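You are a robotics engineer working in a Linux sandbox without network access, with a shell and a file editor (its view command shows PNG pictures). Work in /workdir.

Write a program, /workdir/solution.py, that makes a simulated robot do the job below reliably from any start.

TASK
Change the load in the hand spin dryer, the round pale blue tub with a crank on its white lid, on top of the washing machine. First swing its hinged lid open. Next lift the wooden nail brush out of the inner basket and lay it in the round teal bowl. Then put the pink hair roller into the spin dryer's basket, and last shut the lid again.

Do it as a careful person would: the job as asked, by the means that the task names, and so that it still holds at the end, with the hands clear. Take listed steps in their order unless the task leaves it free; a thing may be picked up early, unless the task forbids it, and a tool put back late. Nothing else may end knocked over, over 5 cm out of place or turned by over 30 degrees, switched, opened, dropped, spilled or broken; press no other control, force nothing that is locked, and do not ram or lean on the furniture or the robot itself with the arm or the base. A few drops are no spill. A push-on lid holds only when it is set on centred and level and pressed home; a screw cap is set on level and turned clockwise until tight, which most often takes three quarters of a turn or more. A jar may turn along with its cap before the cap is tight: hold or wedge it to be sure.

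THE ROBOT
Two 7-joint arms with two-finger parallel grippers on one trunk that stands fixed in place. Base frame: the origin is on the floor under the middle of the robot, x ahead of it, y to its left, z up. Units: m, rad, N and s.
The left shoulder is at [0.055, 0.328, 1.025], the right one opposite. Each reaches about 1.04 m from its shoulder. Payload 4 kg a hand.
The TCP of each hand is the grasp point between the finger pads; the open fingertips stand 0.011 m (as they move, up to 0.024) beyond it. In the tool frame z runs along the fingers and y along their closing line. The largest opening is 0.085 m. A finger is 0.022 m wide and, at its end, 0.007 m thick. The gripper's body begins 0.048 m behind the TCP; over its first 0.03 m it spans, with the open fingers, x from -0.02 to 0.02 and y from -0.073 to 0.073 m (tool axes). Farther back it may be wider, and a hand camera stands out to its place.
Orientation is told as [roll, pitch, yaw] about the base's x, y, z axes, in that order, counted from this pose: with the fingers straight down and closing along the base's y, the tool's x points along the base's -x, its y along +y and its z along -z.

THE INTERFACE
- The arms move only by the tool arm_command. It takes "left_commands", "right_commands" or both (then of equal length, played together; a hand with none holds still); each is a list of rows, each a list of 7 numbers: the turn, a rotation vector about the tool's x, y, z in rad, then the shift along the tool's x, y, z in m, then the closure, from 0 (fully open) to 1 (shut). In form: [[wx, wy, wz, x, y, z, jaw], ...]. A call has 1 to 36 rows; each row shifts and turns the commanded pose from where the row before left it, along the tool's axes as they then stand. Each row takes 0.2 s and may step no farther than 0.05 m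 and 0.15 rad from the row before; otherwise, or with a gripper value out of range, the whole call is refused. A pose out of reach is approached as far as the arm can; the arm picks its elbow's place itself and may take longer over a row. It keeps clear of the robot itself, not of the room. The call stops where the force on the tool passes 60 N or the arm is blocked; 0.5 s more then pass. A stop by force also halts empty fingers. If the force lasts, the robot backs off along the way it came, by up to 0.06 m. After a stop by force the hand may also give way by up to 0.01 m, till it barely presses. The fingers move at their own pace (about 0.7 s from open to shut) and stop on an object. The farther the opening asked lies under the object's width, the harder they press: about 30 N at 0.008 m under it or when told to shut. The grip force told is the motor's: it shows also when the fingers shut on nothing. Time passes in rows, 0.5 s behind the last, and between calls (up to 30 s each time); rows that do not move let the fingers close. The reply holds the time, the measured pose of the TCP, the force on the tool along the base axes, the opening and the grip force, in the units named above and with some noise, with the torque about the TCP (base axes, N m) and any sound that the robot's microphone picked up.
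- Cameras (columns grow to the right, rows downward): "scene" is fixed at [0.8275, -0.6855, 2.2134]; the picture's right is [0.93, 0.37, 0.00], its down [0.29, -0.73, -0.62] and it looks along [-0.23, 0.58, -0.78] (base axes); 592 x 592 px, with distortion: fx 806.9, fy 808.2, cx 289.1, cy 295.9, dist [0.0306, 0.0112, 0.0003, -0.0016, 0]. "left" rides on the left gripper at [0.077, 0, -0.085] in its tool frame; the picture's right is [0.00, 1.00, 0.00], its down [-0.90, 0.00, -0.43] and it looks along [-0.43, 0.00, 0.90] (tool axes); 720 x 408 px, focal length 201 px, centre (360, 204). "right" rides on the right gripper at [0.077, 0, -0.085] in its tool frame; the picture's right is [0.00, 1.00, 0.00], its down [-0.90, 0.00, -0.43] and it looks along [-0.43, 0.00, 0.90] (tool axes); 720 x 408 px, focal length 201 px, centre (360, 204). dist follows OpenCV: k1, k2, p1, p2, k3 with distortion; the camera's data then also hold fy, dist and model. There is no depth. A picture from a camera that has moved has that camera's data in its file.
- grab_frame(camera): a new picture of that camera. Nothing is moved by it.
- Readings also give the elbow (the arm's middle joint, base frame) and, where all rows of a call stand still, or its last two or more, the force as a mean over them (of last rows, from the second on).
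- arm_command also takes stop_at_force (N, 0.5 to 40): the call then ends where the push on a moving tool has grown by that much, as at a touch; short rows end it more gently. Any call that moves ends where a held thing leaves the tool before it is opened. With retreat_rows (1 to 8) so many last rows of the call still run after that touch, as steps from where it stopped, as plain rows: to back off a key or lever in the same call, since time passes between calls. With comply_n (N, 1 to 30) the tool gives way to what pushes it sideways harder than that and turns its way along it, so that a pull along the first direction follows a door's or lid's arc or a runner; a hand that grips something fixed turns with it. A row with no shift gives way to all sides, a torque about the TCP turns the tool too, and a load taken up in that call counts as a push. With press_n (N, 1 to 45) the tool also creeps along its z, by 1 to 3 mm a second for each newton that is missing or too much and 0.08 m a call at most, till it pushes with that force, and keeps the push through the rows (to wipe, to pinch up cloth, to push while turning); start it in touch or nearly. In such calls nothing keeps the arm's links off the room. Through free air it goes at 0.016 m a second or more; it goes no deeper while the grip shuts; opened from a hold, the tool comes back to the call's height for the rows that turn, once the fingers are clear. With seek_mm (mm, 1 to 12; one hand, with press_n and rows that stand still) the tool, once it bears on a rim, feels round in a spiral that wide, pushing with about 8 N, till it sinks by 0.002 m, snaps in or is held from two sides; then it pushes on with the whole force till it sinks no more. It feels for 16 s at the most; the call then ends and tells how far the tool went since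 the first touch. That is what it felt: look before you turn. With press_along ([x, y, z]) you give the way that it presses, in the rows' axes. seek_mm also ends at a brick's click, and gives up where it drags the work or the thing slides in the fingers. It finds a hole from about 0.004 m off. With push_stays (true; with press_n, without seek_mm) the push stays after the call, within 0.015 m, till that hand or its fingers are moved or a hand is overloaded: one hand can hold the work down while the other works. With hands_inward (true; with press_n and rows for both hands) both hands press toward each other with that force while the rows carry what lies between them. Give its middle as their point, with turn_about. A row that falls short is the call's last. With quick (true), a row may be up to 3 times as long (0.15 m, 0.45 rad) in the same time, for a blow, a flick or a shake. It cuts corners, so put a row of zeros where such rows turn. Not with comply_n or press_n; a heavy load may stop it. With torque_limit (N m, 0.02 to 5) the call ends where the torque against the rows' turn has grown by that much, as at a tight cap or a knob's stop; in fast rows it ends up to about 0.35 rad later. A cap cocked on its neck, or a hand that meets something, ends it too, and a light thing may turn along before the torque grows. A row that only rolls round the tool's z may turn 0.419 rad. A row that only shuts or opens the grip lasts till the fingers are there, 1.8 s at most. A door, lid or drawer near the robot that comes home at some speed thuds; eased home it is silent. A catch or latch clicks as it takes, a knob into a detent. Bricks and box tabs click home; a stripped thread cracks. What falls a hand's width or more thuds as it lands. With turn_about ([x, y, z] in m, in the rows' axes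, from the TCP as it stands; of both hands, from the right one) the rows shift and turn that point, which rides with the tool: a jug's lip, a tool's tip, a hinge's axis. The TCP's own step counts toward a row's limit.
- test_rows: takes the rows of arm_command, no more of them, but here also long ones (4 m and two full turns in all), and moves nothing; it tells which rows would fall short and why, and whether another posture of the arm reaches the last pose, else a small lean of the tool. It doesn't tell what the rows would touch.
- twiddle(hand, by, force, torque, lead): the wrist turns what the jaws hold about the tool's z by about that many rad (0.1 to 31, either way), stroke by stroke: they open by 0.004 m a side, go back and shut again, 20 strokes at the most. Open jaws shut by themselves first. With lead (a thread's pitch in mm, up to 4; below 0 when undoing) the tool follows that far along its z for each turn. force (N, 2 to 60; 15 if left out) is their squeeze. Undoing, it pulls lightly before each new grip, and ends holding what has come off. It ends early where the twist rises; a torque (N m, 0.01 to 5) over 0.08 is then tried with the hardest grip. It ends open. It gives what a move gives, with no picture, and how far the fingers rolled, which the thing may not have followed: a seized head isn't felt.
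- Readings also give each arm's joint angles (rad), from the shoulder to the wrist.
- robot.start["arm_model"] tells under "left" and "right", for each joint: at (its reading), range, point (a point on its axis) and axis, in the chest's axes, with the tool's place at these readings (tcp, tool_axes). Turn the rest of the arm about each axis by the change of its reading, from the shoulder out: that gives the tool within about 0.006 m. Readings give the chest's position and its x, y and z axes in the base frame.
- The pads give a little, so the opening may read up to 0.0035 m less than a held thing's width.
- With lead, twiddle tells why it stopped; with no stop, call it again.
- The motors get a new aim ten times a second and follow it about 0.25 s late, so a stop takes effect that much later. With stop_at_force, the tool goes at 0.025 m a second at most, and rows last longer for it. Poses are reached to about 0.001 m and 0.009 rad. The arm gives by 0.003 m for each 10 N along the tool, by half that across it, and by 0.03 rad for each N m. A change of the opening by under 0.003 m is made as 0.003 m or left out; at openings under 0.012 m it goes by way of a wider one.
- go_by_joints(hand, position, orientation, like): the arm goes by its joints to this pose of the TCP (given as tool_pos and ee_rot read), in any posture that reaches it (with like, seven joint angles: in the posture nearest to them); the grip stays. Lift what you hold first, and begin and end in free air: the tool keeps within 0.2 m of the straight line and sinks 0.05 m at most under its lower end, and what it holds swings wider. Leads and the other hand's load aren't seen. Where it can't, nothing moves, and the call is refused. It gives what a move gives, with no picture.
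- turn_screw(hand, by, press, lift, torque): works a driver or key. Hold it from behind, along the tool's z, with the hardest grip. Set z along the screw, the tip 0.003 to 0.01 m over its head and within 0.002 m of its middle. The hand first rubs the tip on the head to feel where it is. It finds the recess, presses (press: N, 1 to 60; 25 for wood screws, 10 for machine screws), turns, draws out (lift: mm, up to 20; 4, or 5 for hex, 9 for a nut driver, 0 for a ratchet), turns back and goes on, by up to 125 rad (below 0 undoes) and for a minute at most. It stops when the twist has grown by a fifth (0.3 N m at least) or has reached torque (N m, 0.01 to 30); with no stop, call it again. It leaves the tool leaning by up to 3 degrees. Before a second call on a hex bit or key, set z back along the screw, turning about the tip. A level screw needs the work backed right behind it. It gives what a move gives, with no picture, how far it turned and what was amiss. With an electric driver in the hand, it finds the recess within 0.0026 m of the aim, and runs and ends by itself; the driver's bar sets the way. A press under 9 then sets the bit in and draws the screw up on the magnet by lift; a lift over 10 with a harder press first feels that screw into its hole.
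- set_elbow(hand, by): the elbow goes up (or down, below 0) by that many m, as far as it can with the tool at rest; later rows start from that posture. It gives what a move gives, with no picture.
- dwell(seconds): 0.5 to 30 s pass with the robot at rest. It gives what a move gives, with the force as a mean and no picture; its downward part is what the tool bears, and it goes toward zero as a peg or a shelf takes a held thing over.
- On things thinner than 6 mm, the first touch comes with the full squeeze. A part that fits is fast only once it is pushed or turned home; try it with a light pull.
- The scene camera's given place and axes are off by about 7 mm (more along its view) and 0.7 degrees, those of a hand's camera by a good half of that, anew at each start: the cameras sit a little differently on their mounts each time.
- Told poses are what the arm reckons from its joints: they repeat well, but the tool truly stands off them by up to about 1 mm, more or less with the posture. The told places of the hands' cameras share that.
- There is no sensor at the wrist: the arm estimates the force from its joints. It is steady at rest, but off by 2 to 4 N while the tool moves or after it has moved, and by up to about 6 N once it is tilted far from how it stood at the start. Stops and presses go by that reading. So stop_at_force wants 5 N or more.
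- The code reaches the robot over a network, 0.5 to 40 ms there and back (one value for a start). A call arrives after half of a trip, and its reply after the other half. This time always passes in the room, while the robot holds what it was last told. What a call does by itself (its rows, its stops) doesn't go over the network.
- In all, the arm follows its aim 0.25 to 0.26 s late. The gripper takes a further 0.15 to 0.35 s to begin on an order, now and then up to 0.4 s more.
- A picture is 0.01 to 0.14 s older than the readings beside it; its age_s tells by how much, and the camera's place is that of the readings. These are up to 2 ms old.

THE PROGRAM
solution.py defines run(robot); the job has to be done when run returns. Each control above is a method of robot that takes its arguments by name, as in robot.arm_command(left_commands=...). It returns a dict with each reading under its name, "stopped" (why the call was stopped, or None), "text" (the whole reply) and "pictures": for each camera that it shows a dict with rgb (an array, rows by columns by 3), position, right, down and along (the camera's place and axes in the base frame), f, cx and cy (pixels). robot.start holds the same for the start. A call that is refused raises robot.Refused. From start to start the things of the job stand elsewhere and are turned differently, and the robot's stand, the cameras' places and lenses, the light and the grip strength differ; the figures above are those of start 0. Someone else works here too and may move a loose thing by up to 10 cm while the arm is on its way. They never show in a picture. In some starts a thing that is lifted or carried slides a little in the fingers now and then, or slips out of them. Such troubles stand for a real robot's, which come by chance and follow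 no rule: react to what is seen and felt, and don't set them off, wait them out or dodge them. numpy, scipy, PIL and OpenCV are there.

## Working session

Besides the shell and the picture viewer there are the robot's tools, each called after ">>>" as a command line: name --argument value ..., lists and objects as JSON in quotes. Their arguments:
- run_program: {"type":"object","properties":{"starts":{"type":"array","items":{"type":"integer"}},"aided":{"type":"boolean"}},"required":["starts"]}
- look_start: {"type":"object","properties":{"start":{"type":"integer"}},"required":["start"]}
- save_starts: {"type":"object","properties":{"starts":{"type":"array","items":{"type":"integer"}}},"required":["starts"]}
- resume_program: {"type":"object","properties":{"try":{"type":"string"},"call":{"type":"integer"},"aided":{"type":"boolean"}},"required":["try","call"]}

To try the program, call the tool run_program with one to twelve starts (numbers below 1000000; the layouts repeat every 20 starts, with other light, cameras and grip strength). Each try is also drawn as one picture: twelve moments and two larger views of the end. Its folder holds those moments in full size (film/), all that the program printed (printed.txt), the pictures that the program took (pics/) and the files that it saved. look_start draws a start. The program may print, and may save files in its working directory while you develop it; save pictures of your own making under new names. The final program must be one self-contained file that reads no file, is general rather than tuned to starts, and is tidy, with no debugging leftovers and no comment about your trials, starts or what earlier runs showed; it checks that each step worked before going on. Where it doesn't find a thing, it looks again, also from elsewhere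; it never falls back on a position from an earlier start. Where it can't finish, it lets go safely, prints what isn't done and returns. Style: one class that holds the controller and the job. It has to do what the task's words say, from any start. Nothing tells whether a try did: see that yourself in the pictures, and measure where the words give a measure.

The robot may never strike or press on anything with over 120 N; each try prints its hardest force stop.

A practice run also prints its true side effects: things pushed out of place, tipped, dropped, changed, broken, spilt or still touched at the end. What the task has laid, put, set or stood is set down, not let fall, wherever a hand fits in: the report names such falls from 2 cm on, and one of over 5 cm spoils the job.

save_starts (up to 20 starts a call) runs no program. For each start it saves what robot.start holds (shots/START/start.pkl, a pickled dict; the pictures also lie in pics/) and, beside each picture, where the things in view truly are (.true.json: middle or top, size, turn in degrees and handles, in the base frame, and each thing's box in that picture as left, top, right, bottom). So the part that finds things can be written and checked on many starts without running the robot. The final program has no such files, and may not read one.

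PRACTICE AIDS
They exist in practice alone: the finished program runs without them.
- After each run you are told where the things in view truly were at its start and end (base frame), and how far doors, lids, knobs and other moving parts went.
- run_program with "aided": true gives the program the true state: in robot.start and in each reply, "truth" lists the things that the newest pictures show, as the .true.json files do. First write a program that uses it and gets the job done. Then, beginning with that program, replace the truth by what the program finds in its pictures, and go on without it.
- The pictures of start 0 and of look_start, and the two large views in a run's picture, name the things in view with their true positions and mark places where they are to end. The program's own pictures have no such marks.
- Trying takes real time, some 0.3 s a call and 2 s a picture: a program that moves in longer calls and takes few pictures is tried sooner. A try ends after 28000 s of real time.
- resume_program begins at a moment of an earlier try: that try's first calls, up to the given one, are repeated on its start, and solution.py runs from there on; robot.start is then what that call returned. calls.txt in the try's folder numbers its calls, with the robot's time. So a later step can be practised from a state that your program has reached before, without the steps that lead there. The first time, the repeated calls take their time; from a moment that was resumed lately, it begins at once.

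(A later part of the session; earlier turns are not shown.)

```bash
cd /workdir && cat dev/p_head.py dev/p_vhelp.py dev/p_motion.py
```

```text
"""Change the load of the hand spin dryer: lid open, brush to the bowl, roller in, lid shut."""

import contextlib
import itertools

import cv2
import numpy as np
from scipy.optimize import least_squares
from scipy.spatial import cKDTree
from scipy.spatial.transform import Rotation

DEG = np.pi / 180
AHEAD, ACROSS, UP = np.eye(3)

# The robot (m, N).
FINGERS_DOWN = np.diag([-1.0, 1.0, -1.0])
FULL_OPENING = 0.085
HALF_FINGER = 0.011
CAMERA_AT = np.array([0.077, 0.0, -0.085])
CAMERA_SQUINT = 25.5 * DEG
UPPER_ARM, FOREARM, HAND_LENGTH = 0.421, 0.314, 0.309
WRIST_NEAR, WRIST_FAR = 0.265, 0.724
TOUCH, BUMP = 6.0, 10.0  # forces that end a guarded move
MOVED = 0.0065  # a thing seen this far off its place has been moved
SQUEEZE = 0.013  # the most by which a guarded move may cut into the margins of the models
UPWARD = 105 * DEG  # the hand's lean at the tab of the wide-open lid

# Where the search for things begins; all places and heights are then measured.
WORKTOP_HEIGHT = 0.85
SEARCH_X, SEARCH_Y = (0.42, 1.05), (-0.62, 0.62)

# The spin dryer. Heights count from the worktop. Places on the lid are given as
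# (out from the hinge, along the hinge, above the hinge) with the lid shut.
FOOT_RADIUS, TUB_RADIUS, TUB_HEIGHT = 0.111, 0.119, 0.170
BASKET_RADIUS, BASKET_HEIGHT, BASKET_FLOOR = 0.102, 0.164, 0.042
HINGE_BACK, HINGE_HEIGHT = 0.124, 0.175
LID_RADIUS, LID_TOP = 0.122, 0.008
TAB_ROOT, TAB_END, TAB_WIDTH, TAB_BOTTOM, TAB_TOP = 0.245, 0.264, 0.050, 0.002, 0.010
SHUT = 2.5 * DEG
TUB_PROFILE = np.array([(0, 0.032), (0.088, 0.032), (0.096, 0.164), (0.112, 0.165),
                        (0.113, 0.171), (0.122, 0.171), (0.123, 0)])

# The bowl and the two loads. A load's long axis is its own x.
BOWL_RADIUS, BOWL_HEIGHT, BOWL_FLOOR = 0.069, 0.060, 0.006
BOWL_PROFILE = np.array([(0, 0.006), (0.046, 0.006), (0.059, 0.020), (0.066, 0.060),
                         (0.070, 0.060), (0.071, 0)])
CLUTTER_HEIGHT = 0.05
BRUSH, ROLLER = "nail brush", "hair roller"
SIZE = {BRUSH: np.array([0.095, 0.038, 0.029]), ROLLER: np.array([0.064, 0.030, 0.030])}

# Range of hue (degrees), range of saturation and least brightness.
COLOURS = {"tub": ((145, 220), (0.055, 0.38), 0.12), "bowl": ((166, 205), (0.42, 1.0), 0.04),
           "clutter": ((100, 300), (0.30, 1.0), 0.06),
           BRUSH: ((14, 60), (0.09, 1.0), 0.10), ROLLER: ((315, 368), (0.10, 1.0), 0.13)}
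# A load is cut out with each of these factors on its least saturation.
STRICTNESS = (1.0, 1.4, 2.0, 2.8)
# Where a load's colour is burnt out, it is paler and has these hues.
BURNT_HUES = {BRUSH: (25, 66), ROLLER: (288, 355)}
# Two blurs (pixels).
FINE, COARSE = 0.8, 2.2


def turn(axis, angle):
    """Rotation matrix about an axis, or a stack of them for many angles."""
    return Rotation.from_rotvec(np.asarray(angle)[..., None] * axis).as_matrix()


def attitude(heading, lean):
    """Tool axes with the fingers leaning from straight down toward a heading, camera on top."""
    return turn(UP, heading) @ turn(ACROSS, -np.asarray(lean)) @ np.diag([1.0, -1.0, -1.0])


def length(vectors):
    return np.linalg.norm(vectors, axis=-1)


def bearing(vector):
    return np.arctan2(vector[..., 1], vector[..., 0])


def wrap(angle, period=2 * np.pi):
    return (angle + period / 2) % period - period / 2


def ring(count):
    """Level unit vectors, evenly spread."""
    return turn(UP, np.linspace(0, 2 * np.pi, count, endpoint=False)) @ AHEAD


def combinations(*values):
    """Every combination of the values, as one array for each argument."""
    return np.array(list(itertools.product(*values)), float).T


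def tip_depth(opening):
    """How far the fingertips stand beyond the TCP."""
    return np.interp(opening, [0, 0.03, 0.055, 0.07, 0.085], [0.024, 0.0235, 0.0205, 0.017, 0.011])


def hand_balls(opening):
    """The gripper, its cameras and the wrist as balls (x, y, z, radius) in the tool frame."""
    tip, half = tip_depth(opening), opening / 2
    knuckle_y = np.interp(opening, [0, 0.055, 0.085], [0.057, 0.064, 0.065])
    knuckle_z = np.interp(opening, [0, 0.055, 0.085], [-0.064, -0.081, -0.091])
    balls = [(0.078, 0, -0.099, 0.021)]
    balls += [(0.062, y, -0.148, 0.022) for y in (-0.028, 0, 0.028)]
    balls += [(0, y, -0.07, 0.021) for y in (-0.018, 0, 0.018)]
    balls += [(0.03 * x, 0.03 * y, -0.108, 0.008) for x, y, _ in ring(8)]
    balls += [(0, 0, z, 0.039) for z in np.arange(-0.125, -0.22, -0.018)]
    balls += [(0, 0, z, 0.05) for z in (-0.25, -0.28, -HAND_LENGTH)]
    balls += [(-0.052, y, z, 0.004) for y in (-0.014, 0.014) for z in (-0.086, -0.103, -0.12)]
    for x, y in itertools.product((-1, 1), repeat=2):
        balls.append((0.008 * x, (half + 0.0035) * y, tip - 0.003, 0.0035))
        balls += [(0.005 * x, (half + 0.006) * y, tip - z, 0.006) for z in (0.013, 0.024, 0.035)]
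        balls += list(np.linspace((0.008 * x, (half + 0.026) * y, tip - 0.049, 0.007),
                                  (0.008 * x, knuckle_y * y, knuckle_z, 0.007), 5))
        balls += list(np.linspace((0.013 * x, (half + 0.008) * y, tip - 0.043, 0.007),
                                  (0.013 * x, 0.013 * y, -0.08, 0.007), 4, endpoint=False))
    return np.array(balls)


def distance_to_vessel(points, foot, profile):
    """Signed distance to a round vessel given by its (radius, height) profile."""
    radius, height = length(points[..., :2] - foot[:2]), points[..., 2] - foot[2]
    nearest = np.full(radius.shape, np.inf)
    for (r0, h0), (dr, dh) in zip(profile, np.diff(profile, axis=0)):
        part = np.clip(((radius - r0) * dr + (height - h0) * dh) / (dr * dr + dh * dh), 0, 1)
        nearest = np.minimum(nearest, np.hypot(radius - r0 - part * dr, height - h0 - part * dh))
    return np.where(height < np.interp(radius, *profile.T), -nearest, nearest)


def distance_to_block(*overhangs):
    """Signed distance to a block, from how far a point lies beyond it in each direction."""
    overhangs = np.stack(overhangs, -1)
    return length(np.maximum(overhangs, 0)) + np.minimum(overhangs.max(-1), 0)


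def lid_frame(dryer):
    """Hinge point and lid axes of a dryer state (x, y, worktop height, yaw, lid angle)."""
    facing = turn(UP, dryer[..., 3])
    hinge = dryer[..., :3] + facing @ [HINGE_BACK, 0, HINGE_HEIGHT]
    return hinge, facing @ turn(ACROSS, dryer[..., 4]) @ np.diag([-1.0, -1.0, 1.0])


def lit_corners(kind, axes):
    """Points that span the well-lit part of a load, from its middle: of the brush, only the top face."""
    half = SIZE[kind] / 2
    if kind == ROLLER:
        return np.array([(end, y, z) for end in (-1, 1) for y, z, _ in ring(24)]) * half @ axes.T
    order = [0, 1, 2] if abs(axes[2, 2]) > abs(axes[2, 1]) else [0, 2, 1]
    rim = ring(16) @ turn(UP, np.pi / 16)
    face = np.sign(rim.round(6)) * (half[order] - 0.008) + 0.0065 * rim
    return (face + np.sign(axes[2, order[2]]) * half[order] * UP) @ axes.T[order]


def half_height(kind, axes):
    """How far a load that is turned so reaches below its middle."""
    along, across, up = np.moveaxis(abs(axes[..., 2, :]) * SIZE[kind] / 2, -1, 0)
    return along + (np.hypot(across, up) if kind == ROLLER else across + up)


def project(view, points):
    """Pixels at which points show; far outside the picture for those behind the camera."""
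    local = (points - view["eye"]) @ view["axes"].T
    x, y = np.moveaxis(np.clip(local[..., :2] / np.maximum(local[..., 2:], 1e-4), -9, 9), -1, 0)
    k1, k2, p1, p2, k3 = view["dist"]
    r2 = x * x + y * y
    gain = 1 + np.polyval([k3, k2, k1, 0], np.minimum(r2, 1))
    flat = np.stack([x * gain + 2 * p1 * x * y + p2 * (r2 + 2 * x * x),
                     y * gain + 2 * p2 * x * y + p1 * (r2 + 2 * y * y)], -1)
    return flat * view["lens"].diagonal()[:2] + view["lens"][:2, 2]


def on_level(view, pixel, height):
    """Where the line of sight through a pixel meets a level plane."""
    x, y = cv2.undistortPoints(np.float64([[pixel]]), view["lens"], view["dist"]).ravel()
    ray = np.array([x, y, 1]) @ view["axes"]
    return view["eye"] + ray * (height - view["eye"][2]) / min(ray[2], -1e-3)


def sample(image, pixels):
    """Values of an image at a table of pixels; zero outside."""
    return cv2.remap(np.asarray(image, np.float32), np.float32(pixels), None, cv2.INTER_LINEAR)


def colour_mask(view, name, strictness=1.0):
    (low, high), (weak, strong), dark = COLOURS[name]
    hue, saturation, value = np.moveaxis(view["hsv"], -1, 0)
    weak *= strictness
    mask = ((hue - low) % 360 < high - low) & (saturation > weak) & (saturation <= strong) & (value > dark)
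    low, high = BURNT_HUES.get(name, (0, 0))
    return mask | (view["burnt"] & (low < hue) & (hue < high) & (saturation > weak / 2))


def clutter_mask(view):
    """Pixels of strongly coloured things, with the deep shade inside them."""
    mask = np.uint8(colour_mask(view, "clutter"))
    mask |= cv2.morphologyEx(mask, cv2.MORPH_CLOSE, np.ones((25, 25))) & (view["hsv"][..., 2] < 0.2)
    return cv2.medianBlur(mask, 7)


def colour_patches(view, kind):
    """Pixels of the patches of a load's colour at each strictness, large and solid ones first."""
    patches, speck = [], np.ones((3, 3))
    for strictness in STRICTNESS:
        mask = cv2.morphologyEx(np.uint8(colour_mask(view, kind, strictness)), cv2.MORPH_OPEN, speck)
        across_glare = cv2.dilate(mask, speck, iterations=5) * view["burnt"]
        labels = cv2.connectedComponents(cv2.dilate(mask | across_glare, speck))[1] * mask
        for label in np.flatnonzero(np.bincount(labels.ravel())[1:] > 25) + 1:
            rows, columns = np.nonzero(labels == label)
            _, saturation, value = view["hsv"][rows, columns].T
            vivid = (saturation * value > 0.4 * np.median(saturation * value)) | view["burnt"][rows, columns]
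            if np.percentile(saturation, 80) > COLOURS[kind][1][0] + 0.02:
                patches.append(np.int32(np.column_stack([columns, rows])[vivid]))

    def merit(patch):
        hull = cv2.convexHull(patch)
        return len(patch) * (len(patch) / (cv2.contourArea(hull) + cv2.arcLength(hull, True) / 2)) ** 5

    return sorted(patches, key=merit, reverse=True)


def worktop_grid(height, pitch):
    return combinations(np.arange(*SEARCH_X, pitch), np.arange(*SEARCH_Y, pitch), [height]).T


def colour_contrast(view, mask, inside, outside):
    """For each row: how much more of the inside points than of the outside ones lie in a mask."""
    mask = cv2.GaussianBlur(np.float32(mask), (0, 0), FINE)
    inner, outer = project(view, inside), project(view, outside)
    shown = sample(view["clear"], inner) * sample(view["clear"], outer)
    return np.mean(shown * (sample(mask, inner) - sample(mask, outer)), 1)


def tub_likeness(view, feet):
    """How well a pale blue band, as wide and tall as the tub's wall, shows over each foot point."""
    angles, heights = np.linspace(-1, 1, 9), np.linspace(0.02, 0.14, 5)
    pairs = [(a, 0.115, 0.140, a, 0.090, 0.184) for a in angles]
    pairs += [(a, 0.112, 0.020, a, 0.135, 0.000) for a in angles]
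    pairs += [(1.0 * side, 0.114, h, 1.45 * side, 0.135, h) for h in heights for side in (-1, 1)]
    facing = turn(UP, bearing(view["eye"] - feet)).transpose(0, 2, 1)
    inside, outside = [feet[:, None] + np.column_stack([r * np.cos(a), r * np.sin(a), h]) @ facing
                       for a, r, h in np.reshape(np.transpose(pairs), (2, 3, -1))]
    return colour_contrast(view, colour_mask(view, "tub"), inside, outside)


def bowl_likeness(view, feet, band):
    """How well teal ends at the rim of a bowl on each foot point, give or take a band."""
    middles = feet[:, None] + BOWL_HEIGHT * UP
    return colour_contrast(view, colour_mask(view, "bowl"), middles + (BOWL_RADIUS - band) * ring(36),
                           middles + (BOWL_RADIUS + band) * ring(36))


def load_likeness(view, kind, axes, middles):
    """How well a load's colour ends at its outline, for each place of its middle."""
    corners = lit_corners(kind, axes)
    hull = corners[cv2.convexHull(np.float32(project(view, middles.mean(0) + corners)),
                                  returnPoints=False).ravel()]
    hull = np.vstack([hull, hull[:1]])
    way = np.concatenate([[0], np.cumsum(length(np.diff(hull, axis=0)))])
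    outline = np.column_stack([np.interp(np.linspace(0, way[-1], 40), way, part) for part in hull.T])
    outward = np.cross(np.gradient(outline, axis=0), middles.mean(0) + outline - view["eye"])
    outward /= length(outward)[:, None]
    points = middles[:, None] + outline
    masks = [colour_mask(view, kind, strictness) for strictness in STRICTNESS]
    return np.mean([[colour_contrast(view, mask, points - band * outward, points + band * outward)
                     for mask in masks] for band in (0.002, 0.005)], 0).max(0)


def dryer_edges(states, eye):
    """Points, directions and weights of the dryer's edges as an eye sees them, for each state."""
    on_lid = []
    for face, rim, tab in ((UP, LID_TOP, TAB_TOP), (-UP, 0, TAB_BOTTOM)):
        on_lid += [(HINGE_BACK * AHEAD + LID_RADIUS * side + rim * UP, side, face) for side in ring(48)[3:-2]]
        on_lid += [((TAB_END, y, tab), AHEAD, face) for y in np.linspace(-0.4, 0.4, 7) * TAB_WIDTH]
        on_lid += [((x, y * TAB_WIDTH / 2, tab), y * ACROSS, face) for y in (-1, 1)
                   for x in np.linspace(TAB_ROOT + 0.002, TAB_END - 0.003, 5)]
    circles = (FOOT_RADIUS, 0, -UP), (TUB_RADIUS, TUB_HEIGHT, UP), (BASKET_RADIUS, BASKET_HEIGHT, UP)
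    on_tub = [(radius * side + height * UP, side, face)
              for radius, height, face in circles for side in ring(36)]
    hinge, lid = lid_frame(states)
    parts = []
    for edges, origin, axes in ((on_lid, hinge, lid), (on_tub, states[:, :3], turn(UP, states[:, 3]))):
        parts.append(np.array(edges).transpose(1, 0, 2)[:, None] @ axes.transpose(0, 2, 1))
        parts[-1][0] += origin[:, None]
    points, sides, faces = np.concatenate(parts, 2)
    # An edge with one face toward the eye is an outline; with both, only a faint crease.
    in_sight = sum(np.sum((eye - points) * normals, -1) > 0 for normals in (sides, faces))
    weights = np.choose(in_sight, [0, 1, 0.25])
    weights[states[:, 4] < 25 * DEG, -2 * 36:] = 0
    return points, np.cross(sides, faces), weights


def dryer_likeness(views, states, blur):
    """Mean sharpness of the pictures across the dryer's edges, for each state."""
    total = 0
    for view in views:
        image = view["stretched"][blur]
        points, directions, weights = dryer_edges(states, view["eye"])
        pixels = project(view, points)
        along = project(view, points + 0.001 * directions) - pixels
        along *= blur / (length(along)[..., None] + 1e-9)
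        across, lengthwise = [length(sample(image, pixels + step) - sample(image, pixels - step))
                              for step in (along[..., ::-1] * [1, -1], along)]
        edge = np.maximum(across - lengthwise, 0)
        edge = np.where(sample(view["clear"], pixels) > 0.99, edge / (edge + 0.06), 0.25)
< truncated lines 307-447 >
...eading[self.hand + "_grip_width"]

    @property
    def joints(self):
        return np.array(self.reading[self.hand + "_joint angles"])

    @property
    def shoulder(self):
        return self.shoulders[self.hand]

    @property
    def worktop(self):
        return WORKTOP_HEIGHT if self.dryer is None else self.dryer[2]

    def play(self, steps, **options):
        """Send rows at the present opening; tells whether they ran to their end."""
        closure = float(np.clip(1 - self.opening / FULL_OPENING, 0, 1))
        rows = [[*map(float, step), closure] for step in steps]
        for first in range(0, len(rows), 36):
            command = {self.hand + "_commands": rows[first:first + 36]}
            self.reading = self.robot.arm_command(**command, **options)
            if self.held is not None and not self.holds():
                self.slipped = True
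                raise RuntimeError(f"the {self.held[0]} slipped out of the fingers")
            if self.reading["stopped"]:
                return False
        return True

    def holds(self):
        """Whether something keeps the jaws apart. A grip whose force has faded may still hold."""
        return self.width > self.opening + 0.004

    def set_jaws(self, opening):
        self.opening = min(opening, FULL_OPENING)
        self.play(np.zeros((1, 6)))

    def path(self, waypoints, step):
        """Close-set poses from the present one through the waypoints, all within reach."""
        places, axes = [[part] for part in self.pose]
        for place, aim in waypoints:
            swing = Rotation.from_matrix(aim @ axes[-1].T).as_rotvec()
            count = int(max(length(place - places[-1]) / step, length(swing) / 0.1)) + 1
            parts = np.arange(1, count + 1) / count
            places += list(places[-1] + parts[:, None] * (place - places[-1]))
            axes += list(turn(swing, parts) @ axes[-1])
        places = np.array(places[1:])
        return places, self.leaned_into_reach(places, np.array(axes[1:]))

    def move(self, waypoints, step=0.025, **options):
        """Go straight through the waypoints; tells whether nothing stopped the hand."""
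        place, axes = self.pose
        steps = []
        for next_place, next_axes in zip(*self.path(waypoints, step)):
            swing = Rotation.from_matrix(axes.T @ next_axes).as_rotvec()
            swing *= 0.145 / max(length(swing), 0.145)
            steps.append([*swing, *(next_place - place) @ axes])
            place, axes = next_place, axes @ turn(swing, 1.0)
        return self.play(steps, **options)

    def shift(self, by, **options):
        place, axes = self.pose
        return self.move([(place + by, axes)], **options)

    def travel(self, place, axes, within=0.01):
        """Go to a pose through free air, by the lowest way that keeps clear of everything."""
        self.mind_posture(place, axes)
        here, now = self.pose
        ways = [[(place, axes)]]
        for back, height in itertools.product((0, 0.1, 0.2), (0, 0.14, 0.19, 0.23, 0.27, 0.32)):
            level = max(self.worktop + height, min(here[2], place[2]))
            over = [np.array([*p[:2], max(p[2], level)]) for p in (here, place)]
            middle = (over[0] + over[1]) / 2 - back * AHEAD
            half_turned = Rotation.from_matrix([now, axes]).mean().as_matrix()
            ways.append([(over[0], now), (middle, half_turned), (over[1], axes), (place, axes)])
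        ends = np.array([here, place])
        at_ends = self.clearance(ends, self.leaned_into_reach(ends, np.array([now, axes])))

        def shortfall(way):
            places, turned = self.path(way, 0.012)
            wanted = np.min(at_ends - 0.004 + 0.3 * length((places[:, None] - ends)[..., :2]), 1)
            tight = np.minimum(wanted, 0.03) - self.clearance(places, turned)
            return max(0, tight.max(), WRIST_NEAR - self.wrist_distance(places, turned).min())

        way = min(ways, key=shortfall)
        if shortfall(way) > 0.02:
            raise RuntimeError("there is no clear way for the hand")
        if not self.move(way):
            raise RuntimeError("the hand was stopped on its way")
        if length(self.pose[0] - place) > within:
            # An arm that is in its own way comes free by the joints, once the hand is high up.
            if self.shift(max(self.worktop + 0.4 - self.pose[0][2], 0) * UP, stop_at_force=BUMP):
                self.take_posture(0.9)
            raise RuntimeError("the hand did not get where it was sent")

    def mind_posture(self, place, axes):
        """Get the arm into a posture that suits a pose about to be taken.

        Rows that lead past a straight wrist wind its joints up to their stops, so the wrist is
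        bent over to the other side by the joints, high up in free air.
        """
        joints, bend = self.joints, self.wrist_bend(place, axes)
        wound_up = abs(joints[:5:2]).max() > (110 if self.held is None else 150) * DEG
        if abs(bend) > 20 * DEG and (joints[5] * bend < 0 or wound_up):
            self.travel(*self.raised_pose(0), within=0.15)
            self.take_posture(0.9 if bend > 0 else -0.5)
        sideways = np.cross(UP, self.arm_to_wrist(*self.pose))
        if abs((self.reading[self.hand + "_elbow"] - self.shoulder) @ sideways) > 0.12 * length(sideways):
            with contextlib.suppress(self.robot.Refused):
                self.reading = self.robot.set_elbow(hand=self.hand, by=0.3)

    def raised_pose(self, bend):
        """The pose with the upper arm nearly upright, the forearm level and the wrist bent."""
        heading = -35 * DEG * np.sign(self.shoulder[1])
        wrist = self.shoulder + turn(UP, heading) @ (UPPER_ARM * turn(ACROSS, 0.2) @ UP + FOREARM * AHEAD)
        axes = attitude(heading, np.pi / 2 - bend)
        return wrist + HAND_LENGTH * axes[:, 2], axes

    def resting_pose(self):
        side = np.sign(self.shoulder[1])
        return self.shoulder + [0.42, -0.1 * side, 0.2], attitude(-10 * DEG * side, 35 * DEG)

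    def take_posture(self, bend):
        """Go by the joints to a raised pose, with none of them wound up."""
        place, axes = self.raised_pose(bend)
        orientation = Rotation.from_matrix(axes @ FINGERS_DOWN).as_euler("xyz")
        plain = [35 * DEG * float(np.sign(self.shoulder[1])), 0.2, 0, np.pi / 2 - 0.2, 0, bend, 0]
        for posture in ({"like": plain}, {}):
            with contextlib.suppress(self.robot.Refused):
                self.reading = self.robot.go_by_joints(hand=self.hand, position=place.tolist(),
                                                       orientation=orientation.tolist(), **posture)
                return
        self.move([(place, axes)])

    # ------------------------------------------------------ reach and clearance

    def arm_to_wrist(self, places, axes):
        return places - HAND_LENGTH * axes[..., 2] - self.shoulder

    def wrist_distance(self, places, axes):
        return length(self.arm_to_wrist(places, axes))

    def wrist_bend(self, places, axes):
        """How far the hand hangs below the line of the forearm, with the elbow up."""
        arm = self.arm_to_wrist(places, axes)
        span, level = length(arm), length(arm[..., :2])
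        fold = np.arccos(np.clip((span ** 2 + FOREARM ** 2 - UPPER_ARM ** 2) / (2 * span * FOREARM), -1, 1))
        outward = np.sum(arm[..., :2] * axes[..., :2, 2], -1) / level
        return np.arctan2(arm[..., 2], level) - fold - np.arctan2(axes[..., 2, 2], outward)

    def strain(self, places, axes):
        """Cost of working downward with a nearly straight wrist."""
        return 3 * np.maximum(40 * DEG - self.wrist_bend(places, axes), 0)

    def leaned_into_reach(self, places, axes):
        """The axes, tipped toward the shoulder as little as the arm's length demands."""
        span = length(places - self.shoulder)
        outward = (places - self.shoulder) / span[..., None]
        allowed = (span ** 2 + HAND_LENGTH ** 2 - WRIST_FAR ** 2) / (2 * span * HAND_LENGTH)
        actual = np.sum(outward * axes[..., 2], -1)
        excess = np.arccos(np.clip(actual, -1, 1)) - np.arccos(np.clip(allowed, -1, 1))
        about = np.cross(axes[..., 2], outward)
        return turn(about, np.maximum(excess, 0) / (length(about) + 1e-9)) @ axes

    def reachable(self, places, axes):
        distance = self.wrist_distance(places, axes)
        return (distance > WRIST_NEAR + 0.02) & (distance < WRIST_FAR + 1e-6)

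    def free_space(self, points, without=None):
        """Distance of points from everything known to stand about, but for one load.

        Floors count as a little lower than they are, since the fingertips have to go close to them.
        """
        from_idle = points - self.pose_of("right" if self.hand == "left" else "left")[0]
        gaps = [points[..., 2] - self.worktop + 0.01,
                distance_to_block(length(from_idle[..., :2]) - 0.09, -0.02 - from_idle[..., 2])]
        if self.dryer is not None:
            gaps.append(distance_to_vessel(points, self.dryer[:3], TUB_PROFILE))
            hinge, axes = lid_frame(self.dryer)
            out, along, above = np.moveaxis((points - hinge) @ axes, -1, 0)
            radius = np.hypot(out - HINGE_BACK, along)
            thick = np.maximum(-above, above - TAB_TOP)
            gaps.append(distance_to_block(radius - LID_RADIUS, thick))
            gaps.append(distance_to_block(np.maximum(TAB_ROOT - out, out - TAB_END),
                                          abs(along) - TAB_WIDTH / 2, thick))
            gaps.append(distance_to_block(radius - 0.075, abs(above - 0.035) - 0.03))
            # Behind the dryer's middle only the room that the lid sweeps counts as free.
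            swept = np.minimum(hinge[2] + TAB_END - points[..., 2], LID_RADIUS + 0.03 - abs(along))
            gaps.append(distance_to_block(self.dryer[0] + 0.02 - points[..., 0], swept))
        if self.bowl is not None:
            gaps.append(distance_to_vessel(points, self.bowl, BOWL_PROFILE))
        if self.clutter is not None:
            above = points[..., 2] - self.worktop - CLUTTER_HEIGHT
            beside = np.zeros(above.shape)
            beside[above < 0.05] = self.clutter.query(points[above < 0.05][:, :2])[0] - 0.004
            gaps.append(distance_to_block(beside, above))
        for kind, (place, axes) in self.loads.items():
            if kind != without:
                beyond = abs((points - place) @ axes) - SIZE[kind] / 2
                gaps.append(distance_to_block(*np.moveaxis(beyond, -1, 0)))
        return np.min(gaps, 0)

    def held_balls(self):
        """The load in the hand as balls in the tool frame."""
        if self.held is None:
            return np.zeros((0, 4))
        kind, place, axes = self.held
        reach, radius = SIZE[kind][0] / 2 - 0.008, SIZE[kind][1] / 2 + 0.005
        return np.array([(*place + t * axes[:, 0], radius) for t in np.linspace(-reach, reach, 7)])

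    def clearance(self, places, axes, opening=None, without=None):
        """Least gap of the hand at each pose; with an opening given, of the bare hand."""
        if opening is None:
            balls = np.vstack([hand_balls(self.width), self.held_balls()])
        else:
            balls = hand_balls(opening)
        points = places[:, None] + balls[:, :3] @ axes.transpose(0, 2, 1)
        return (self.free_space(points, without) - balls[:, 3]).min(1)

    def descent_clearance(self, places, axes, opening, kind):
        """Least gap on the way straight down to each pose, or -1 where it is out of reach."""
        gaps = np.where(self.reachable(places, axes), 1.0, -1.0)
        for height in (0, 0.015, 0.04, 0.08, 0.13):
            live = gaps > -SQUEEZE
            if live.any():
                raised = places[live] + height * UP
                leaned = self.leaned_into_reach(raised, axes[live])
                gaps[live] = np.minimum(gaps[live], self.clearance(raised, leaned, opening, kind))
        return gaps

    def floor_under(self, place):
        if length(place[:2] - self.dryer[:2]) < BASKET_RADIUS:
            return self.worktop + BASKET_FLOOR
        if self.bowl is not None and length(place[:2] - self.bowl[:2]) < BOWL_RADIUS - 0.01:
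            return self.worktop + BOWL_FLOOR
        return self.worktop

    def look_at(self, target, distance, tilt, heading):
        """Picture of a point from the free pose nearest to the wished one; no tilt is straight down."""
        farther, steeper, aside = combinations(np.arange(0, 0.17, 0.04), np.arange(-40, 41, 8) * DEG,
                                               np.arange(-60, 61, 15) * DEG)
        sight = attitude(heading + aside, tilt + steeper)[..., 2]
        axes = attitude(heading + aside, tilt + steeper + CAMERA_SQUINT)
        places = target - (distance + farther)[:, None] * sight - axes @ CAMERA_AT
        bend = self.wrist_bend(places, axes)
        askew = abs(heading + aside - bearing(self.arm_to_wrist(places, axes)))
        cost = 4 * farther + abs(steeper) + 0.5 * abs(aside) + 0.35 * (bend * self.joints[5] < 0)
        cost += 3 * np.maximum(25 * DEG - abs(bend), 0) + 2 * np.maximum(askew - 50 * DEG, 0)
        return self.snap_from_best(places, axes, cost)

    def look_down_on(self, target, height, earlier=()):
        """Picture of the patch about a point, unhidden and from another side than the earlier views."""
        steps = np.arange(-0.2, 0.21, 0.04)
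        x, y, higher, lean, aside = combinations(steps, steps, (0, 0.08), np.arange(5, 66, 10) * DEG,
                                                 np.arange(-60, 61, 30) * DEG)
        eyes, heading = target + np.column_stack([x, y, height + higher]), bearing(target - self.shoulder)
        axes = attitude(heading + aside, lean)
        places = eyes - axes @ CAMERA_AT
        best_sight = attitude(heading + aside, lean - CAMERA_SQUINT + 10 * DEG)[..., 2]
        cost = 4 * length((target - eyes) / length(target - eyes)[:, None] - best_sight) ** 2
        cost += 2 * np.hypot(x, y) + 4 * higher + 0.3 * abs(aside)
        cost += self.strain(places, axes) + 20 * ~self.reachable(places, axes)
        cost += sum(40 * np.maximum(0.11 - length((eyes - view["eye"])[:, :2]), 0) for view in earlier)
        few, patch = np.argsort(cost)[:900], target + 0.03 * ring(6)
        lines = patch + np.linspace(0.05, 0.9, 30)[:, None, None, None] * (eyes[few, None] - patch)
        hidden = (self.free_space(lines).min(0) < 0.002).mean(1)
        return self.snap_from_best(places[few], axes[few], cost[few] + 4 * hidden)

    def snap_from_best(self, places, axes, cost):
        if self.held is None and self.opening < FULL_OPENING:
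            self.set_jaws(FULL_OPENING)
        cramped = 200 * np.maximum(0.035 - self.clearance(places, axes), 0)
        best = np.argmin(cost + cramped + 20 * ~self.reachable(places, axes))
        self.travel(places[best], axes[best], within=0.1)
        return self.snap()
```

>>> run_program --starts '[347,425,85,45,107,362]' --aided true

```text
start 347: the program ran to its end; ended at 260 s after 130 calls; force stops 0; side effects: none; picture: runs/030_start347/film.png
truly, at the start (base frame, m): hand spin dryer lid middle [0.737, 0.292, 1.031], turned to -0.0 degrees (shut 0.0, open 100.0); mixing bowl middle [0.56, 0.002, 0.883], turned 3.0 degrees; hair roller middle [0.555, -0.105, 0.885], turned 75.0 degrees; spin dryer crank middle [0.703, 0.29, 1.055], turned to 0.0 degrees (shut 0.0, open 360.0); tumble dryer water tank middle [0.572, -0.354, 0.771], slid to 0.0 (shut 0.0, open 0.2); washing machine soap drawer middle [0.567, 0.274, 0.772], slid to 0.0 (shut 0.0, open 0.2); face cloth middle [0.676, -0.397, 0.858], its own corners [[0.626, -0.511, 0.856], [0.63, -0.51, 0.862], [0.621, -0.29, 0.861], [0.616, -0.291, 0.856]], 53% lying open; tumble dryer program dial middle [0.499, -0.541, 0.779], turned to -0.0 degrees (shut 0.0, open 315.0); hand spin dryer middle [0.738, 0.292, 0.938], turned -87.0 degrees; washing machine program dial middle [0.486, 0.089, 0.779], turned to -0.0 degrees (shut 0.0, open 315.0)
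truly, at the end (base frame, m): hand spin dryer lid middle [0.733, 0.292, 1.031], turned to -0.0 degrees (shut 0.0, open 100.0); nail brush middle [0.561, 0.002, 0.872], turned -32.0 degrees; mixing bowl middle [0.56, 0.002, 0.883], turned 3.0 degrees; spin dryer crank middle [0.698, 0.29, 1.055], turned to 0.0 degrees (shut 0.0, open 360.0); hand spin dryer middle [0.733, 0.292, 0.938], turned -87.0 degrees; tumble dryer water tank middle [0.572, -0.354, 0.771], slid to 0.0 (shut 0.0, open 0.2); face cloth middle [0.676, -0.397, 0.858], its own corners [[0.626, -0.511, 0.856], [0.63, -0.51, 0.862], [0.621, -0.29, 0.861], [0.616, -0.291, 0.856]], 53% lying open; tumble dryer program dial middle [0.499, -0.541, 0.779], turned to -0.0 degrees (shut 0.0, open 315.0); laundry capsule middle [0.67, 0.048, 0.867], turned -87.0 degrees
truly, parts that move: hand spin dryer lid turns from 0 (shut) to 100 (open) degrees: -0 at the start, -0 to 94.3 on the way, -0 at the end; spin dryer crank turns from 0 (shut) to 360 (open) degrees: 0 at the start, 0 to 0 on the way, 0 at the end; tumble dryer water tank slides from 0 (shut) to 200 (open) mm: 0 at the start, 0 to 0 on the way, 0 at the end; washing machine soap drawer slides from 0 (shut) to 200 (open) mm: 0 at the start, 0 to 0 on the way, 0 at the end; tumble dryer program dial turns from 0 (shut) to 315 (open) degrees: -0 at the start, -0 to -0 on the way, -0 at the end; washing machine program dial turns from 0 (shut) to 315 (open) degrees: -0 at the start, -0 to -0 on the way, -0 at the end; spin dryer basket turns from 0 (shut) to 360 (open) degrees: -0 at the start, -0 to 0.4 on the way, 0.4 at the end; spin dryer basket turns from 0 (shut) to 360 (open) degrees: -0 at the start, -0 to -0 on the way, 0 at the end

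start 425: the program ran to its end; ended at 304 s after 150 calls; force stops 0; side effects: none; picture: runs/030_start425/film.png
truly, at the start (base frame, m): hand spin dryer lid middle [0.772, 0.244, 1.023], turned to -0.0 degrees (shut 0.0, open 100.0); mixing bowl middle [0.574, -0.033, 0.876], turned -1.0 degrees; hair roller middle [0.645, 0.08, 0.877], turned -62.0 degrees; spin dryer crank middle [0.737, 0.244, 1.048], turned to 0.0 degrees (shut 0.0, open 360.0); face cloth middle [0.662, -0.419, 0.851], its own corners [[0.604, -0.53, 0.849], [0.608, -0.529, 0.855], [0.614, -0.309, 0.854], [0.61, -0.31, 0.848]], 53% lying open; tumble dryer water tank middle [0.561, -0.369, 0.764], slid to 0.0 (shut 0.0, open 0.2); tumble dryer program dial middle [0.476, -0.551, 0.772], turned to -0.0 degrees (shut 0.0, open 315.0); washing machine soap drawer middle [0.601, 0.257, 0.765], slid to 0.0 (shut 0.0, open 0.2)
truly, at the end (base frame, m): hand spin dryer lid middle [0.77, 0.244, 1.023], turned to -0.0 degrees (shut 0.0, open 100.0); nail brush middle [0.572, -0.031, 0.865], turned -35.0 degrees; mixing bowl middle [0.574, -0.033, 0.876], turned -1.0 degrees; spin dryer crank middle [0.735, 0.245, 1.048], turned to -0.0 degrees (shut 0.0, open 360.0); face cloth middle [0.662, -0.419, 0.851], its own corners [[0.604, -0.53, 0.849], [0.608, -0.529, 0.855], [0.614, -0.309, 0.854], [0.61, -0.31, 0.848]], 53% lying open; tumble dryer water tank middle [0.561, -0.369, 0.764], slid to 0.0 (shut 0.0, open 0.2); tumble dryer program dial middle [0.476, -0.551, 0.772], turned to -0.0 degrees (shut 0.0, open 315.0); hand spin dryer middle [0.77, 0.244, 0.93], turned -91.0 degrees
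truly, parts that move: hand spin dryer lid turns from 0 (shut) to 100 (open) degrees: -0 at the start, -0 to 94.1 on the way, -0 at the end; spin dryer crank turns from 0 (shut) to 360 (open) degrees: 0 at the start, 0 to 0 on the way, -0 at the end; tumble dryer water tank slides from 0 (shut) to 200 (open) mm: 0 at the start, 0 to 0 on the way, 0 at the end; tumble dryer program dial turns from 0 (shut) to 315 (open) degrees: -0 at the start, -0 to -0 on the way, -0 at the end; washing machine soap drawer slides from 0 (shut) to 200 (open) mm: 0 at the start, 0 to 0 on the way, 0 at the end; washing machine program dial turns from 0 (shut) to 315 (open) degrees: -0 at the start, -0 to -0 on the way, -0 at the end; spin dryer basket turns from 0 (shut) to 360 (open) degrees: -0 at the start, -3.6 to 0.1 on the way, -3.5 at the end; spin dryer basket turns from 0 (shut) to 360 (open) degrees: -0 at the start, -3.6 to 0.1 on the way, -3.6 at the end
Trying again: the hair roller slipped out of the fingers.

start 85: the program ran to its end; ended at 270 s after 134 calls; force stops 0; side effects: none; picture: runs/030_start85/film.png
truly, at the start (base frame, m): hand spin dryer lid middle [0.772, 0.244, 1.029], turned to -0.0 degrees (shut 0.0, open 100.0); mixing bowl middle [0.574, -0.033, 0.881], turned -1.0 degrees; hair roller middle [0.645, 0.08, 0.882], turned -62.0 degrees; spin dryer crank middle [0.737, 0.244, 1.053], turned to 0.0 degrees (shut 0.0, open 360.0); face cloth middle [0.662, -0.419, 0.856], its own corners [[0.604, -0.53, 0.854], [0.608, -0.529, 0.86], [0.614, -0.309, 0.859], [0.61, -0.31, 0.853]], 53% lying open; tumble dryer water tank middle [0.561, -0.369, 0.769], slid to 0.0 (shut 0.0, open 0.2); tumble dryer program dial middle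 [0.476, -0.551, 0.777], turned to -0.0 degrees (shut 0.0, open 315.0); washing machine soap drawer middle [0.601, 0.257, 0.77], slid to 0.0 (shut 0.0, open 0.2)
truly, at the end (base frame, m): hand spin dryer lid middle [0.77, 0.242, 1.029], turned to -0.0 degrees (shut 0.0, open 100.0); nail brush middle [0.573, -0.032, 0.87], turned -35.0 degrees; mixing bowl middle [0.574, -0.033, 0.881], turned -1.0 degrees; spin dryer crank middle [0.735, 0.243, 1.053], turned to 0.0 degrees (shut 0.0, open 360.0); face cloth middle [0.662, -0.419, 0.856], its own corners [[0.604, -0.53, 0.854], [0.608, -0.529, 0.86], [0.614, -0.309, 0.859], [0.61, -0.31, 0.853]], 53% lying open; tumble dryer water tank middle [0.561, -0.369, 0.769], slid to 0.0 (shut 0.0, open 0.2); tumble dryer program dial middle [0.476, -0.551, 0.777], turned to -0.0 degrees (shut 0.0, open 315.0); hand spin dryer middle [0.77, 0.242, 0.936], turned -92.0 degrees
truly, parts that move: hand spin dryer lid turns from 0 (shut) to 100 (open) degrees: -0 at the start, -0 to 93.9 on the way, -0 at the end; spin dryer crank turns from 0 (shut) to 360 (open) degrees: 0 at the start, 0 to 0 on the way, 0 at the end; tumble dryer water tank slides from 0 (shut) to 200 (open) mm: 0 at the start, 0 to 0 on the way, 0 at the end; tumble dryer program dial turns from 0 (shut) to 315 (open) degrees: -0 at the start, -0 to -0 on the way, -0 at the end; washing machine soap drawer slides from 0 (shut) to 200 (open) mm: 0 at the start, 0 to 0 on the way, 0 at the end; washing machine program dial turns from 0 (shut) to 315 (open) degrees: -0 at the start, -0 to -0 on the way, -0 at the end; spin dryer basket turns from 0 (shut) to 360 (open) degrees: -0 at the start, -4.4 to -0 on the way, -4.1 at the end; spin dryer basket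 turns from 0 (shut) to 360 (open) degrees: -0 at the start, -4.6 to -0 on the way, -4.3 at the end

start 45: the program ran to its end; ended at 248 s after 130 calls; force stops 0; side effects: none; picture: runs/030_start45/film.png
truly, at the start (base frame, m): hand spin dryer lid middle [0.772, 0.244, 1.018], turned to -0.0 degrees (shut 0.0, open 100.0); mixing bowl middle [0.574, -0.033, 0.87], turned -1.0 degrees; hair roller middle [0.645, 0.08, 0.872], turned -62.0 degrees; spin dryer crank middle [0.737, 0.244, 1.042], turned to 0.0 degrees (shut 0.0, open 360.0); face cloth middle [0.662, -0.419, 0.846], its own corners [[0.604, -0.53, 0.843], [0.608, -0.529, 0.85], [0.614, -0.309, 0.849], [0.61, -0.31, 0.843]], 53% lying open; tumble dryer water tank middle [0.561, -0.369, 0.758], slid to 0.0 (shut 0.0, open 0.2); tumble dryer program dial middle [0.476, -0.551, 0.766], turned to -0.0 degrees (shut 0.0, open 315.0); washing machine soap drawer middle [0.601, 0.257, 0.76], slid to 0.0 (shut 0.0, open 0.2)
truly, at the end (base frame, m): hand spin dryer lid middle [0.763, 0.243, 1.018], turned to -0.0 degrees (shut 0.0, open 100.0); nail brush middle [0.573, -0.031, 0.859], turned -35.0 degrees; mixing bowl middle [0.574, -0.033, 0.87], turned -1.0 degrees; spin dryer crank middle [0.729, 0.243, 1.042], turned to -0.0 degrees (shut 0.0, open 360.0); face cloth middle [0.662, -0.419, 0.846], its own corners [[0.604, -0.53, 0.843], [0.608, -0.529, 0.85], [0.614, -0.309, 0.849], [0.61, -0.31, 0.843]], 53% lying open; tumble dryer water tank middle [0.561, -0.369, 0.758], slid to 0.0 (shut 0.0, open 0.2); tumble dryer program dial middle [0.476, -0.551, 0.766], turned to -0.0 degrees (shut 0.0, open 315.0); hand spin dryer middle [0.764, 0.243, 0.925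], turned -90.0 degrees
truly, parts that move: hand spin dryer lid turns from 0 (shut) to 100 (open) degrees: -0 at the start, -0 to 94.2 on the way, -0 at the end; spin dryer crank turns from 0 (shut) to 360 (open) degrees: 0 at the start, 0 to 0 on the way, -0 at the end; tumble dryer water tank slides from 0 (shut) to 200 (open) mm: 0 at the start, 0 to 0 on the way, 0 at the end; tumble dryer program dial turns from 0 (shut) to 315 (open) degrees: -0 at the start, -0 to -0 on the way, -0 at the end; washing machine soap drawer slides from 0 (shut) to 200 (open) mm: 0 at the start, 0 to 0 on the way, 0 at the end; washing machine program dial turns from 0 (shut) to 315 (open) degrees: -0 at the start, -0 to -0 on the way, -0 at the end; spin dryer basket turns from 0 (shut) to 360 (open) degrees: -0 at the start, -2.1 to -0 on the way, -2.1 at the end; spin dryer basket turns from 0 (shut) to 360 (open) degrees: -0 at the start, -1.7 to -0 on the way, -1.7 at the end

start 107: the program ran to its end; ended at 254 s after 132 calls; force stops 0; side effects: none; picture: runs/030_start107/film.png
truly, at the start (base frame, m): hand spin dryer lid middle [0.737, 0.292, 1.027], turned to -0.0 degrees (shut 0.0, open 100.0); mixing bowl middle [0.56, 0.002, 0.879], turned 3.0 degrees; hair roller middle [0.555, -0.105, 0.881], turned 75.0 degrees; spin dryer crank middle [0.703, 0.29, 1.051], turned to 0.0 degrees (shut 0.0, open 360.0); tumble dryer water tank middle [0.572, -0.354, 0.767], slid to 0.0 (shut 0.0, open 0.2); face cloth middle [0.676, -0.397, 0.854], its own corners [[0.626, -0.511, 0.852], [0.63, -0.51, 0.859], [0.621, -0.29, 0.858], [0.616, -0.291, 0.852]], 53% lying open; washing machine soap drawer middle [0.567, 0.274, 0.768], slid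 to 0.0 (shut 0.0, open 0.2); tumble dryer program dial middle [0.499, -0.541, 0.775], turned to -0.0 degrees (shut 0.0, open 315.0); hand spin dryer middle [0.738, 0.292, 0.934], turned -87.0 degrees; washing machine program dial middle [0.486, 0.089, 0.775], turned to -0.0 degrees (shut 0.0, open 315.0)
truly, at the end (base frame, m): hand spin dryer lid middle [0.733, 0.291, 1.027], turned to -0.0 degrees (shut 0.0, open 100.0); nail brush middle [0.559, 0.002, 0.868], turned -33.0 degrees; mixing bowl middle [0.56, 0.002, 0.879], turned 3.0 degrees; spin dryer crank middle [0.698, 0.29, 1.051], turned to -0.0 degrees (shut 0.0, open 360.0); tumble dryer water tank middle [0.572, -0.354, 0.767], slid to 0.0 (shut 0.0, open 0.2); face cloth middle [0.676, -0.397, 0.854], its own corners [[0.626, -0.511, 0.852], [0.63, -0.51, 0.859], [0.621, -0.29, 0.858], [0.616, -0.291, 0.852]], 53% lying open; hand spin dryer middle [0.733, 0.291, 0.934], turned -87.0 degrees; tumble dryer program dial middle [0.499, -0.541, 0.775], turned to -0.0 degrees (shut 0.0, open 315.0); laundry capsule middle [0.67, 0.048, 0.863], turned -87.0 degrees
truly, parts that move: hand spin dryer lid turns from 0 (shut) to 100 (open) degrees: -0 at the start, -0 to 94.8 on the way, -0 at the end; spin dryer crank turns from 0 (shut) to 360 (open) degrees: 0 at the start, 0 to 0 on the way, -0 at the end; tumble dryer water tank slides from 0 (shut) to 200 (open) mm: 0 at the start, 0 to 0 on the way, 0 at the end; washing machine soap drawer slides from 0 (shut) to 200 (open) mm: 0 at the start, 0 to 0 on the way, 0 at the end; tumble dryer program dial turns from 0 (shut) to 315 (open) degrees: -0 at the start, -0 to -0 on the way, -0 at the end; washing machine program dial turns from 0 (shut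) to 315 (open) degrees: -0 at the start, -0 to -0 on the way, -0 at the end; spin dryer basket turns from 0 (shut) to 360 (open) degrees: -0 at the start, -0.6 to -0 on the way, -0.3 at the end; spin dryer basket turns from 0 (shut) to 360 (open) degrees: -0 at the start, -0.6 to -0 on the way, -0.6 at the end

start 362: the program ran to its end; ended at 278 s after 137 calls; force stops 0; side effects: none; picture: runs/030_start362/film.png
truly, at the start (base frame, m): hand spin dryer lid middle [0.787, -0.006, 1.022], turned to -0.0 degrees (shut 0.0, open 100.0); mixing bowl middle [0.564, -0.262, 0.874], turned -7.0 degrees; hair roller middle [0.557, 0.012, 0.876], turned -3.0 degrees; washing machine start button middle [0.502, -0.267, 0.754], slid to -0.0 (shut 0.0, open 0.002); laundry capsule middle [0.673, -0.295, 0.858], turned -97.0 degrees; tumble dryer water tank middle [0.535, -0.459, 0.762], slid to 0.0 (shut 0.0, open 0.2); face cloth middle [0.629, -0.518, 0.849], its own corners [[0.561, -0.623, 0.847], [0.566, -0.623, 0.854], [0.593, -0.404, 0.853], [0.589, -0.404, 0.847]], 53% lying open; laundry capsule middle [0.68, -0.235, 0.858], turned -97.0 degrees; laundry capsule tub middle [0.699, -0.268, 0.869], turned -97.0 degrees; laundry capsule middle [0.719, -0.3, 0.858], turned -97.0 degrees
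truly, at the end (base frame, m): hand spin dryer lid middle [0.786, -0.005, 1.022], turned to -0.0 degrees (shut 0.0, open 100.0); nail brush middle [0.562, -0.263, 0.863], turned 68.0 degrees; mixing bowl middle [0.564, -0.262, 0.874], turned -7.0 degrees; hair roller middle [0.816, 0.006, 0.918], turned 47.0 degrees; spin dryer crank middle [0.752, -0.002, 1.046], turned to 0.0 degrees (shut 0.0, open 360.0); laundry capsule middle [0.68, -0.235, 0.858], turned -97.0 degrees; laundry capsule middle [0.673, -0.295, 0.858], turned -97.0 degrees; laundry capsule tub middle [0.699, -0.268, 0.869], turned -97.0 degrees; laundry capsule middle [0.726, -0.241, 0.858], turned -97.0 degrees; laundry capsule middle [0.719, -0.3, 0.858], turned -97.0 degrees
truly, parts that move: hand spin dryer lid turns from 0 (shut) to 100 (open) degrees: -0 at the start, -0 to 93.8 on the way, -0 at the end; washing machine start button slides from 0 (shut) to 2 (open) mm: -0 at the start, -0 to -0 on the way, -0 at the end; tumble dryer water tank slides from 0 (shut) to 200 (open) mm: 0 at the start, 0 to 0 on the way, 0 at the end; spin dryer crank turns from 0 (shut) to 360 (open) degrees: 0 at the start, 0 to 0 on the way, 0 at the end; washing machine program dial turns from 0 (shut) to 315 (open) degrees: -0 at the start, -0 to -0 on the way, -0 at the end; washing machine soap drawer slides from 0 (shut) to 200 (open) mm: 0 at the start, 0 to 0 on the way, 0 at the end; spin dryer basket turns from 0 (shut) to 360 (open) degrees: -0 at the start, -1 to -0 on the way, -1 at the end; spin dryer basket turns from 0 (shut) to 360 (open) degrees: -0 at the start, -0.1 to -0 on the way, -0.1 at the end
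```

```bash
cd /workdir && python dev/rep.py 030; for d in runs/030_*; do echo $d; cat $d/printed.txt | tail -4; done
```

```text
030_start45 t247.7 ez1.27 q2>0.1 elb0 F6 D8 B0 | 1.9 1.6 4.3 0.9 2.7 | 1.9 0.3 4.1 | 2.4 0.5 4.6 | gaps[18, 16]
030_start85 t269.8 ez1.27 q2>0.1 elb0 F6 D3 B0 | 1.5 1.4 3.2 0.5 2.2 | 0.4 0.3 3.2 | 1.7 0.6 3.2 | gaps[18, 13]
030_start107 t254.1 ez1.28 q2>-0.0 elb0 F8 D4 B0 | 2.3 1.3 2.5 0.6 3.2 | 0.4 1.1 0.2 | 3.0 1.0 0.7 | gaps[15, 12]
030_start347 t260.1 ez1.29 q2>-0.0 elb0 F6 D4 B0 | 2.0 0.8 3.9 0.4 2.1 | 0.9 0.3 2.8 | 1.6 0.7 3.3 | gaps[17, 14]
030_start362 t277.5 ez1.16 q2>0.2 elb3 F6 D2 B0 | 2.3 2.3 5.4 1.5 0.5 | 1.4 1.1 3.2 | 3.0 1.9 3.2 | gaps[11, 29]
030_start425 t304.5 ez1.27 q2>0.1 elb0 F6 D2 B0 | 1.4 1.2 3.7 0.5 1.8 | 1.7 0.4 3.6 | 2.1 0.3 3.6 | gaps[19, 14, 15]
      #74 141.2 pick_up/rise/shift n7 STOP stopped in row 7 (left hand): the held thing left the tool; the commanded  LEFT
runs/030_start107
runs/030_start347
runs/030_start362
runs/030_start425
Trying again: the hair roller slipped out of the fingers.
runs/030_start45
runs/030_start85
```

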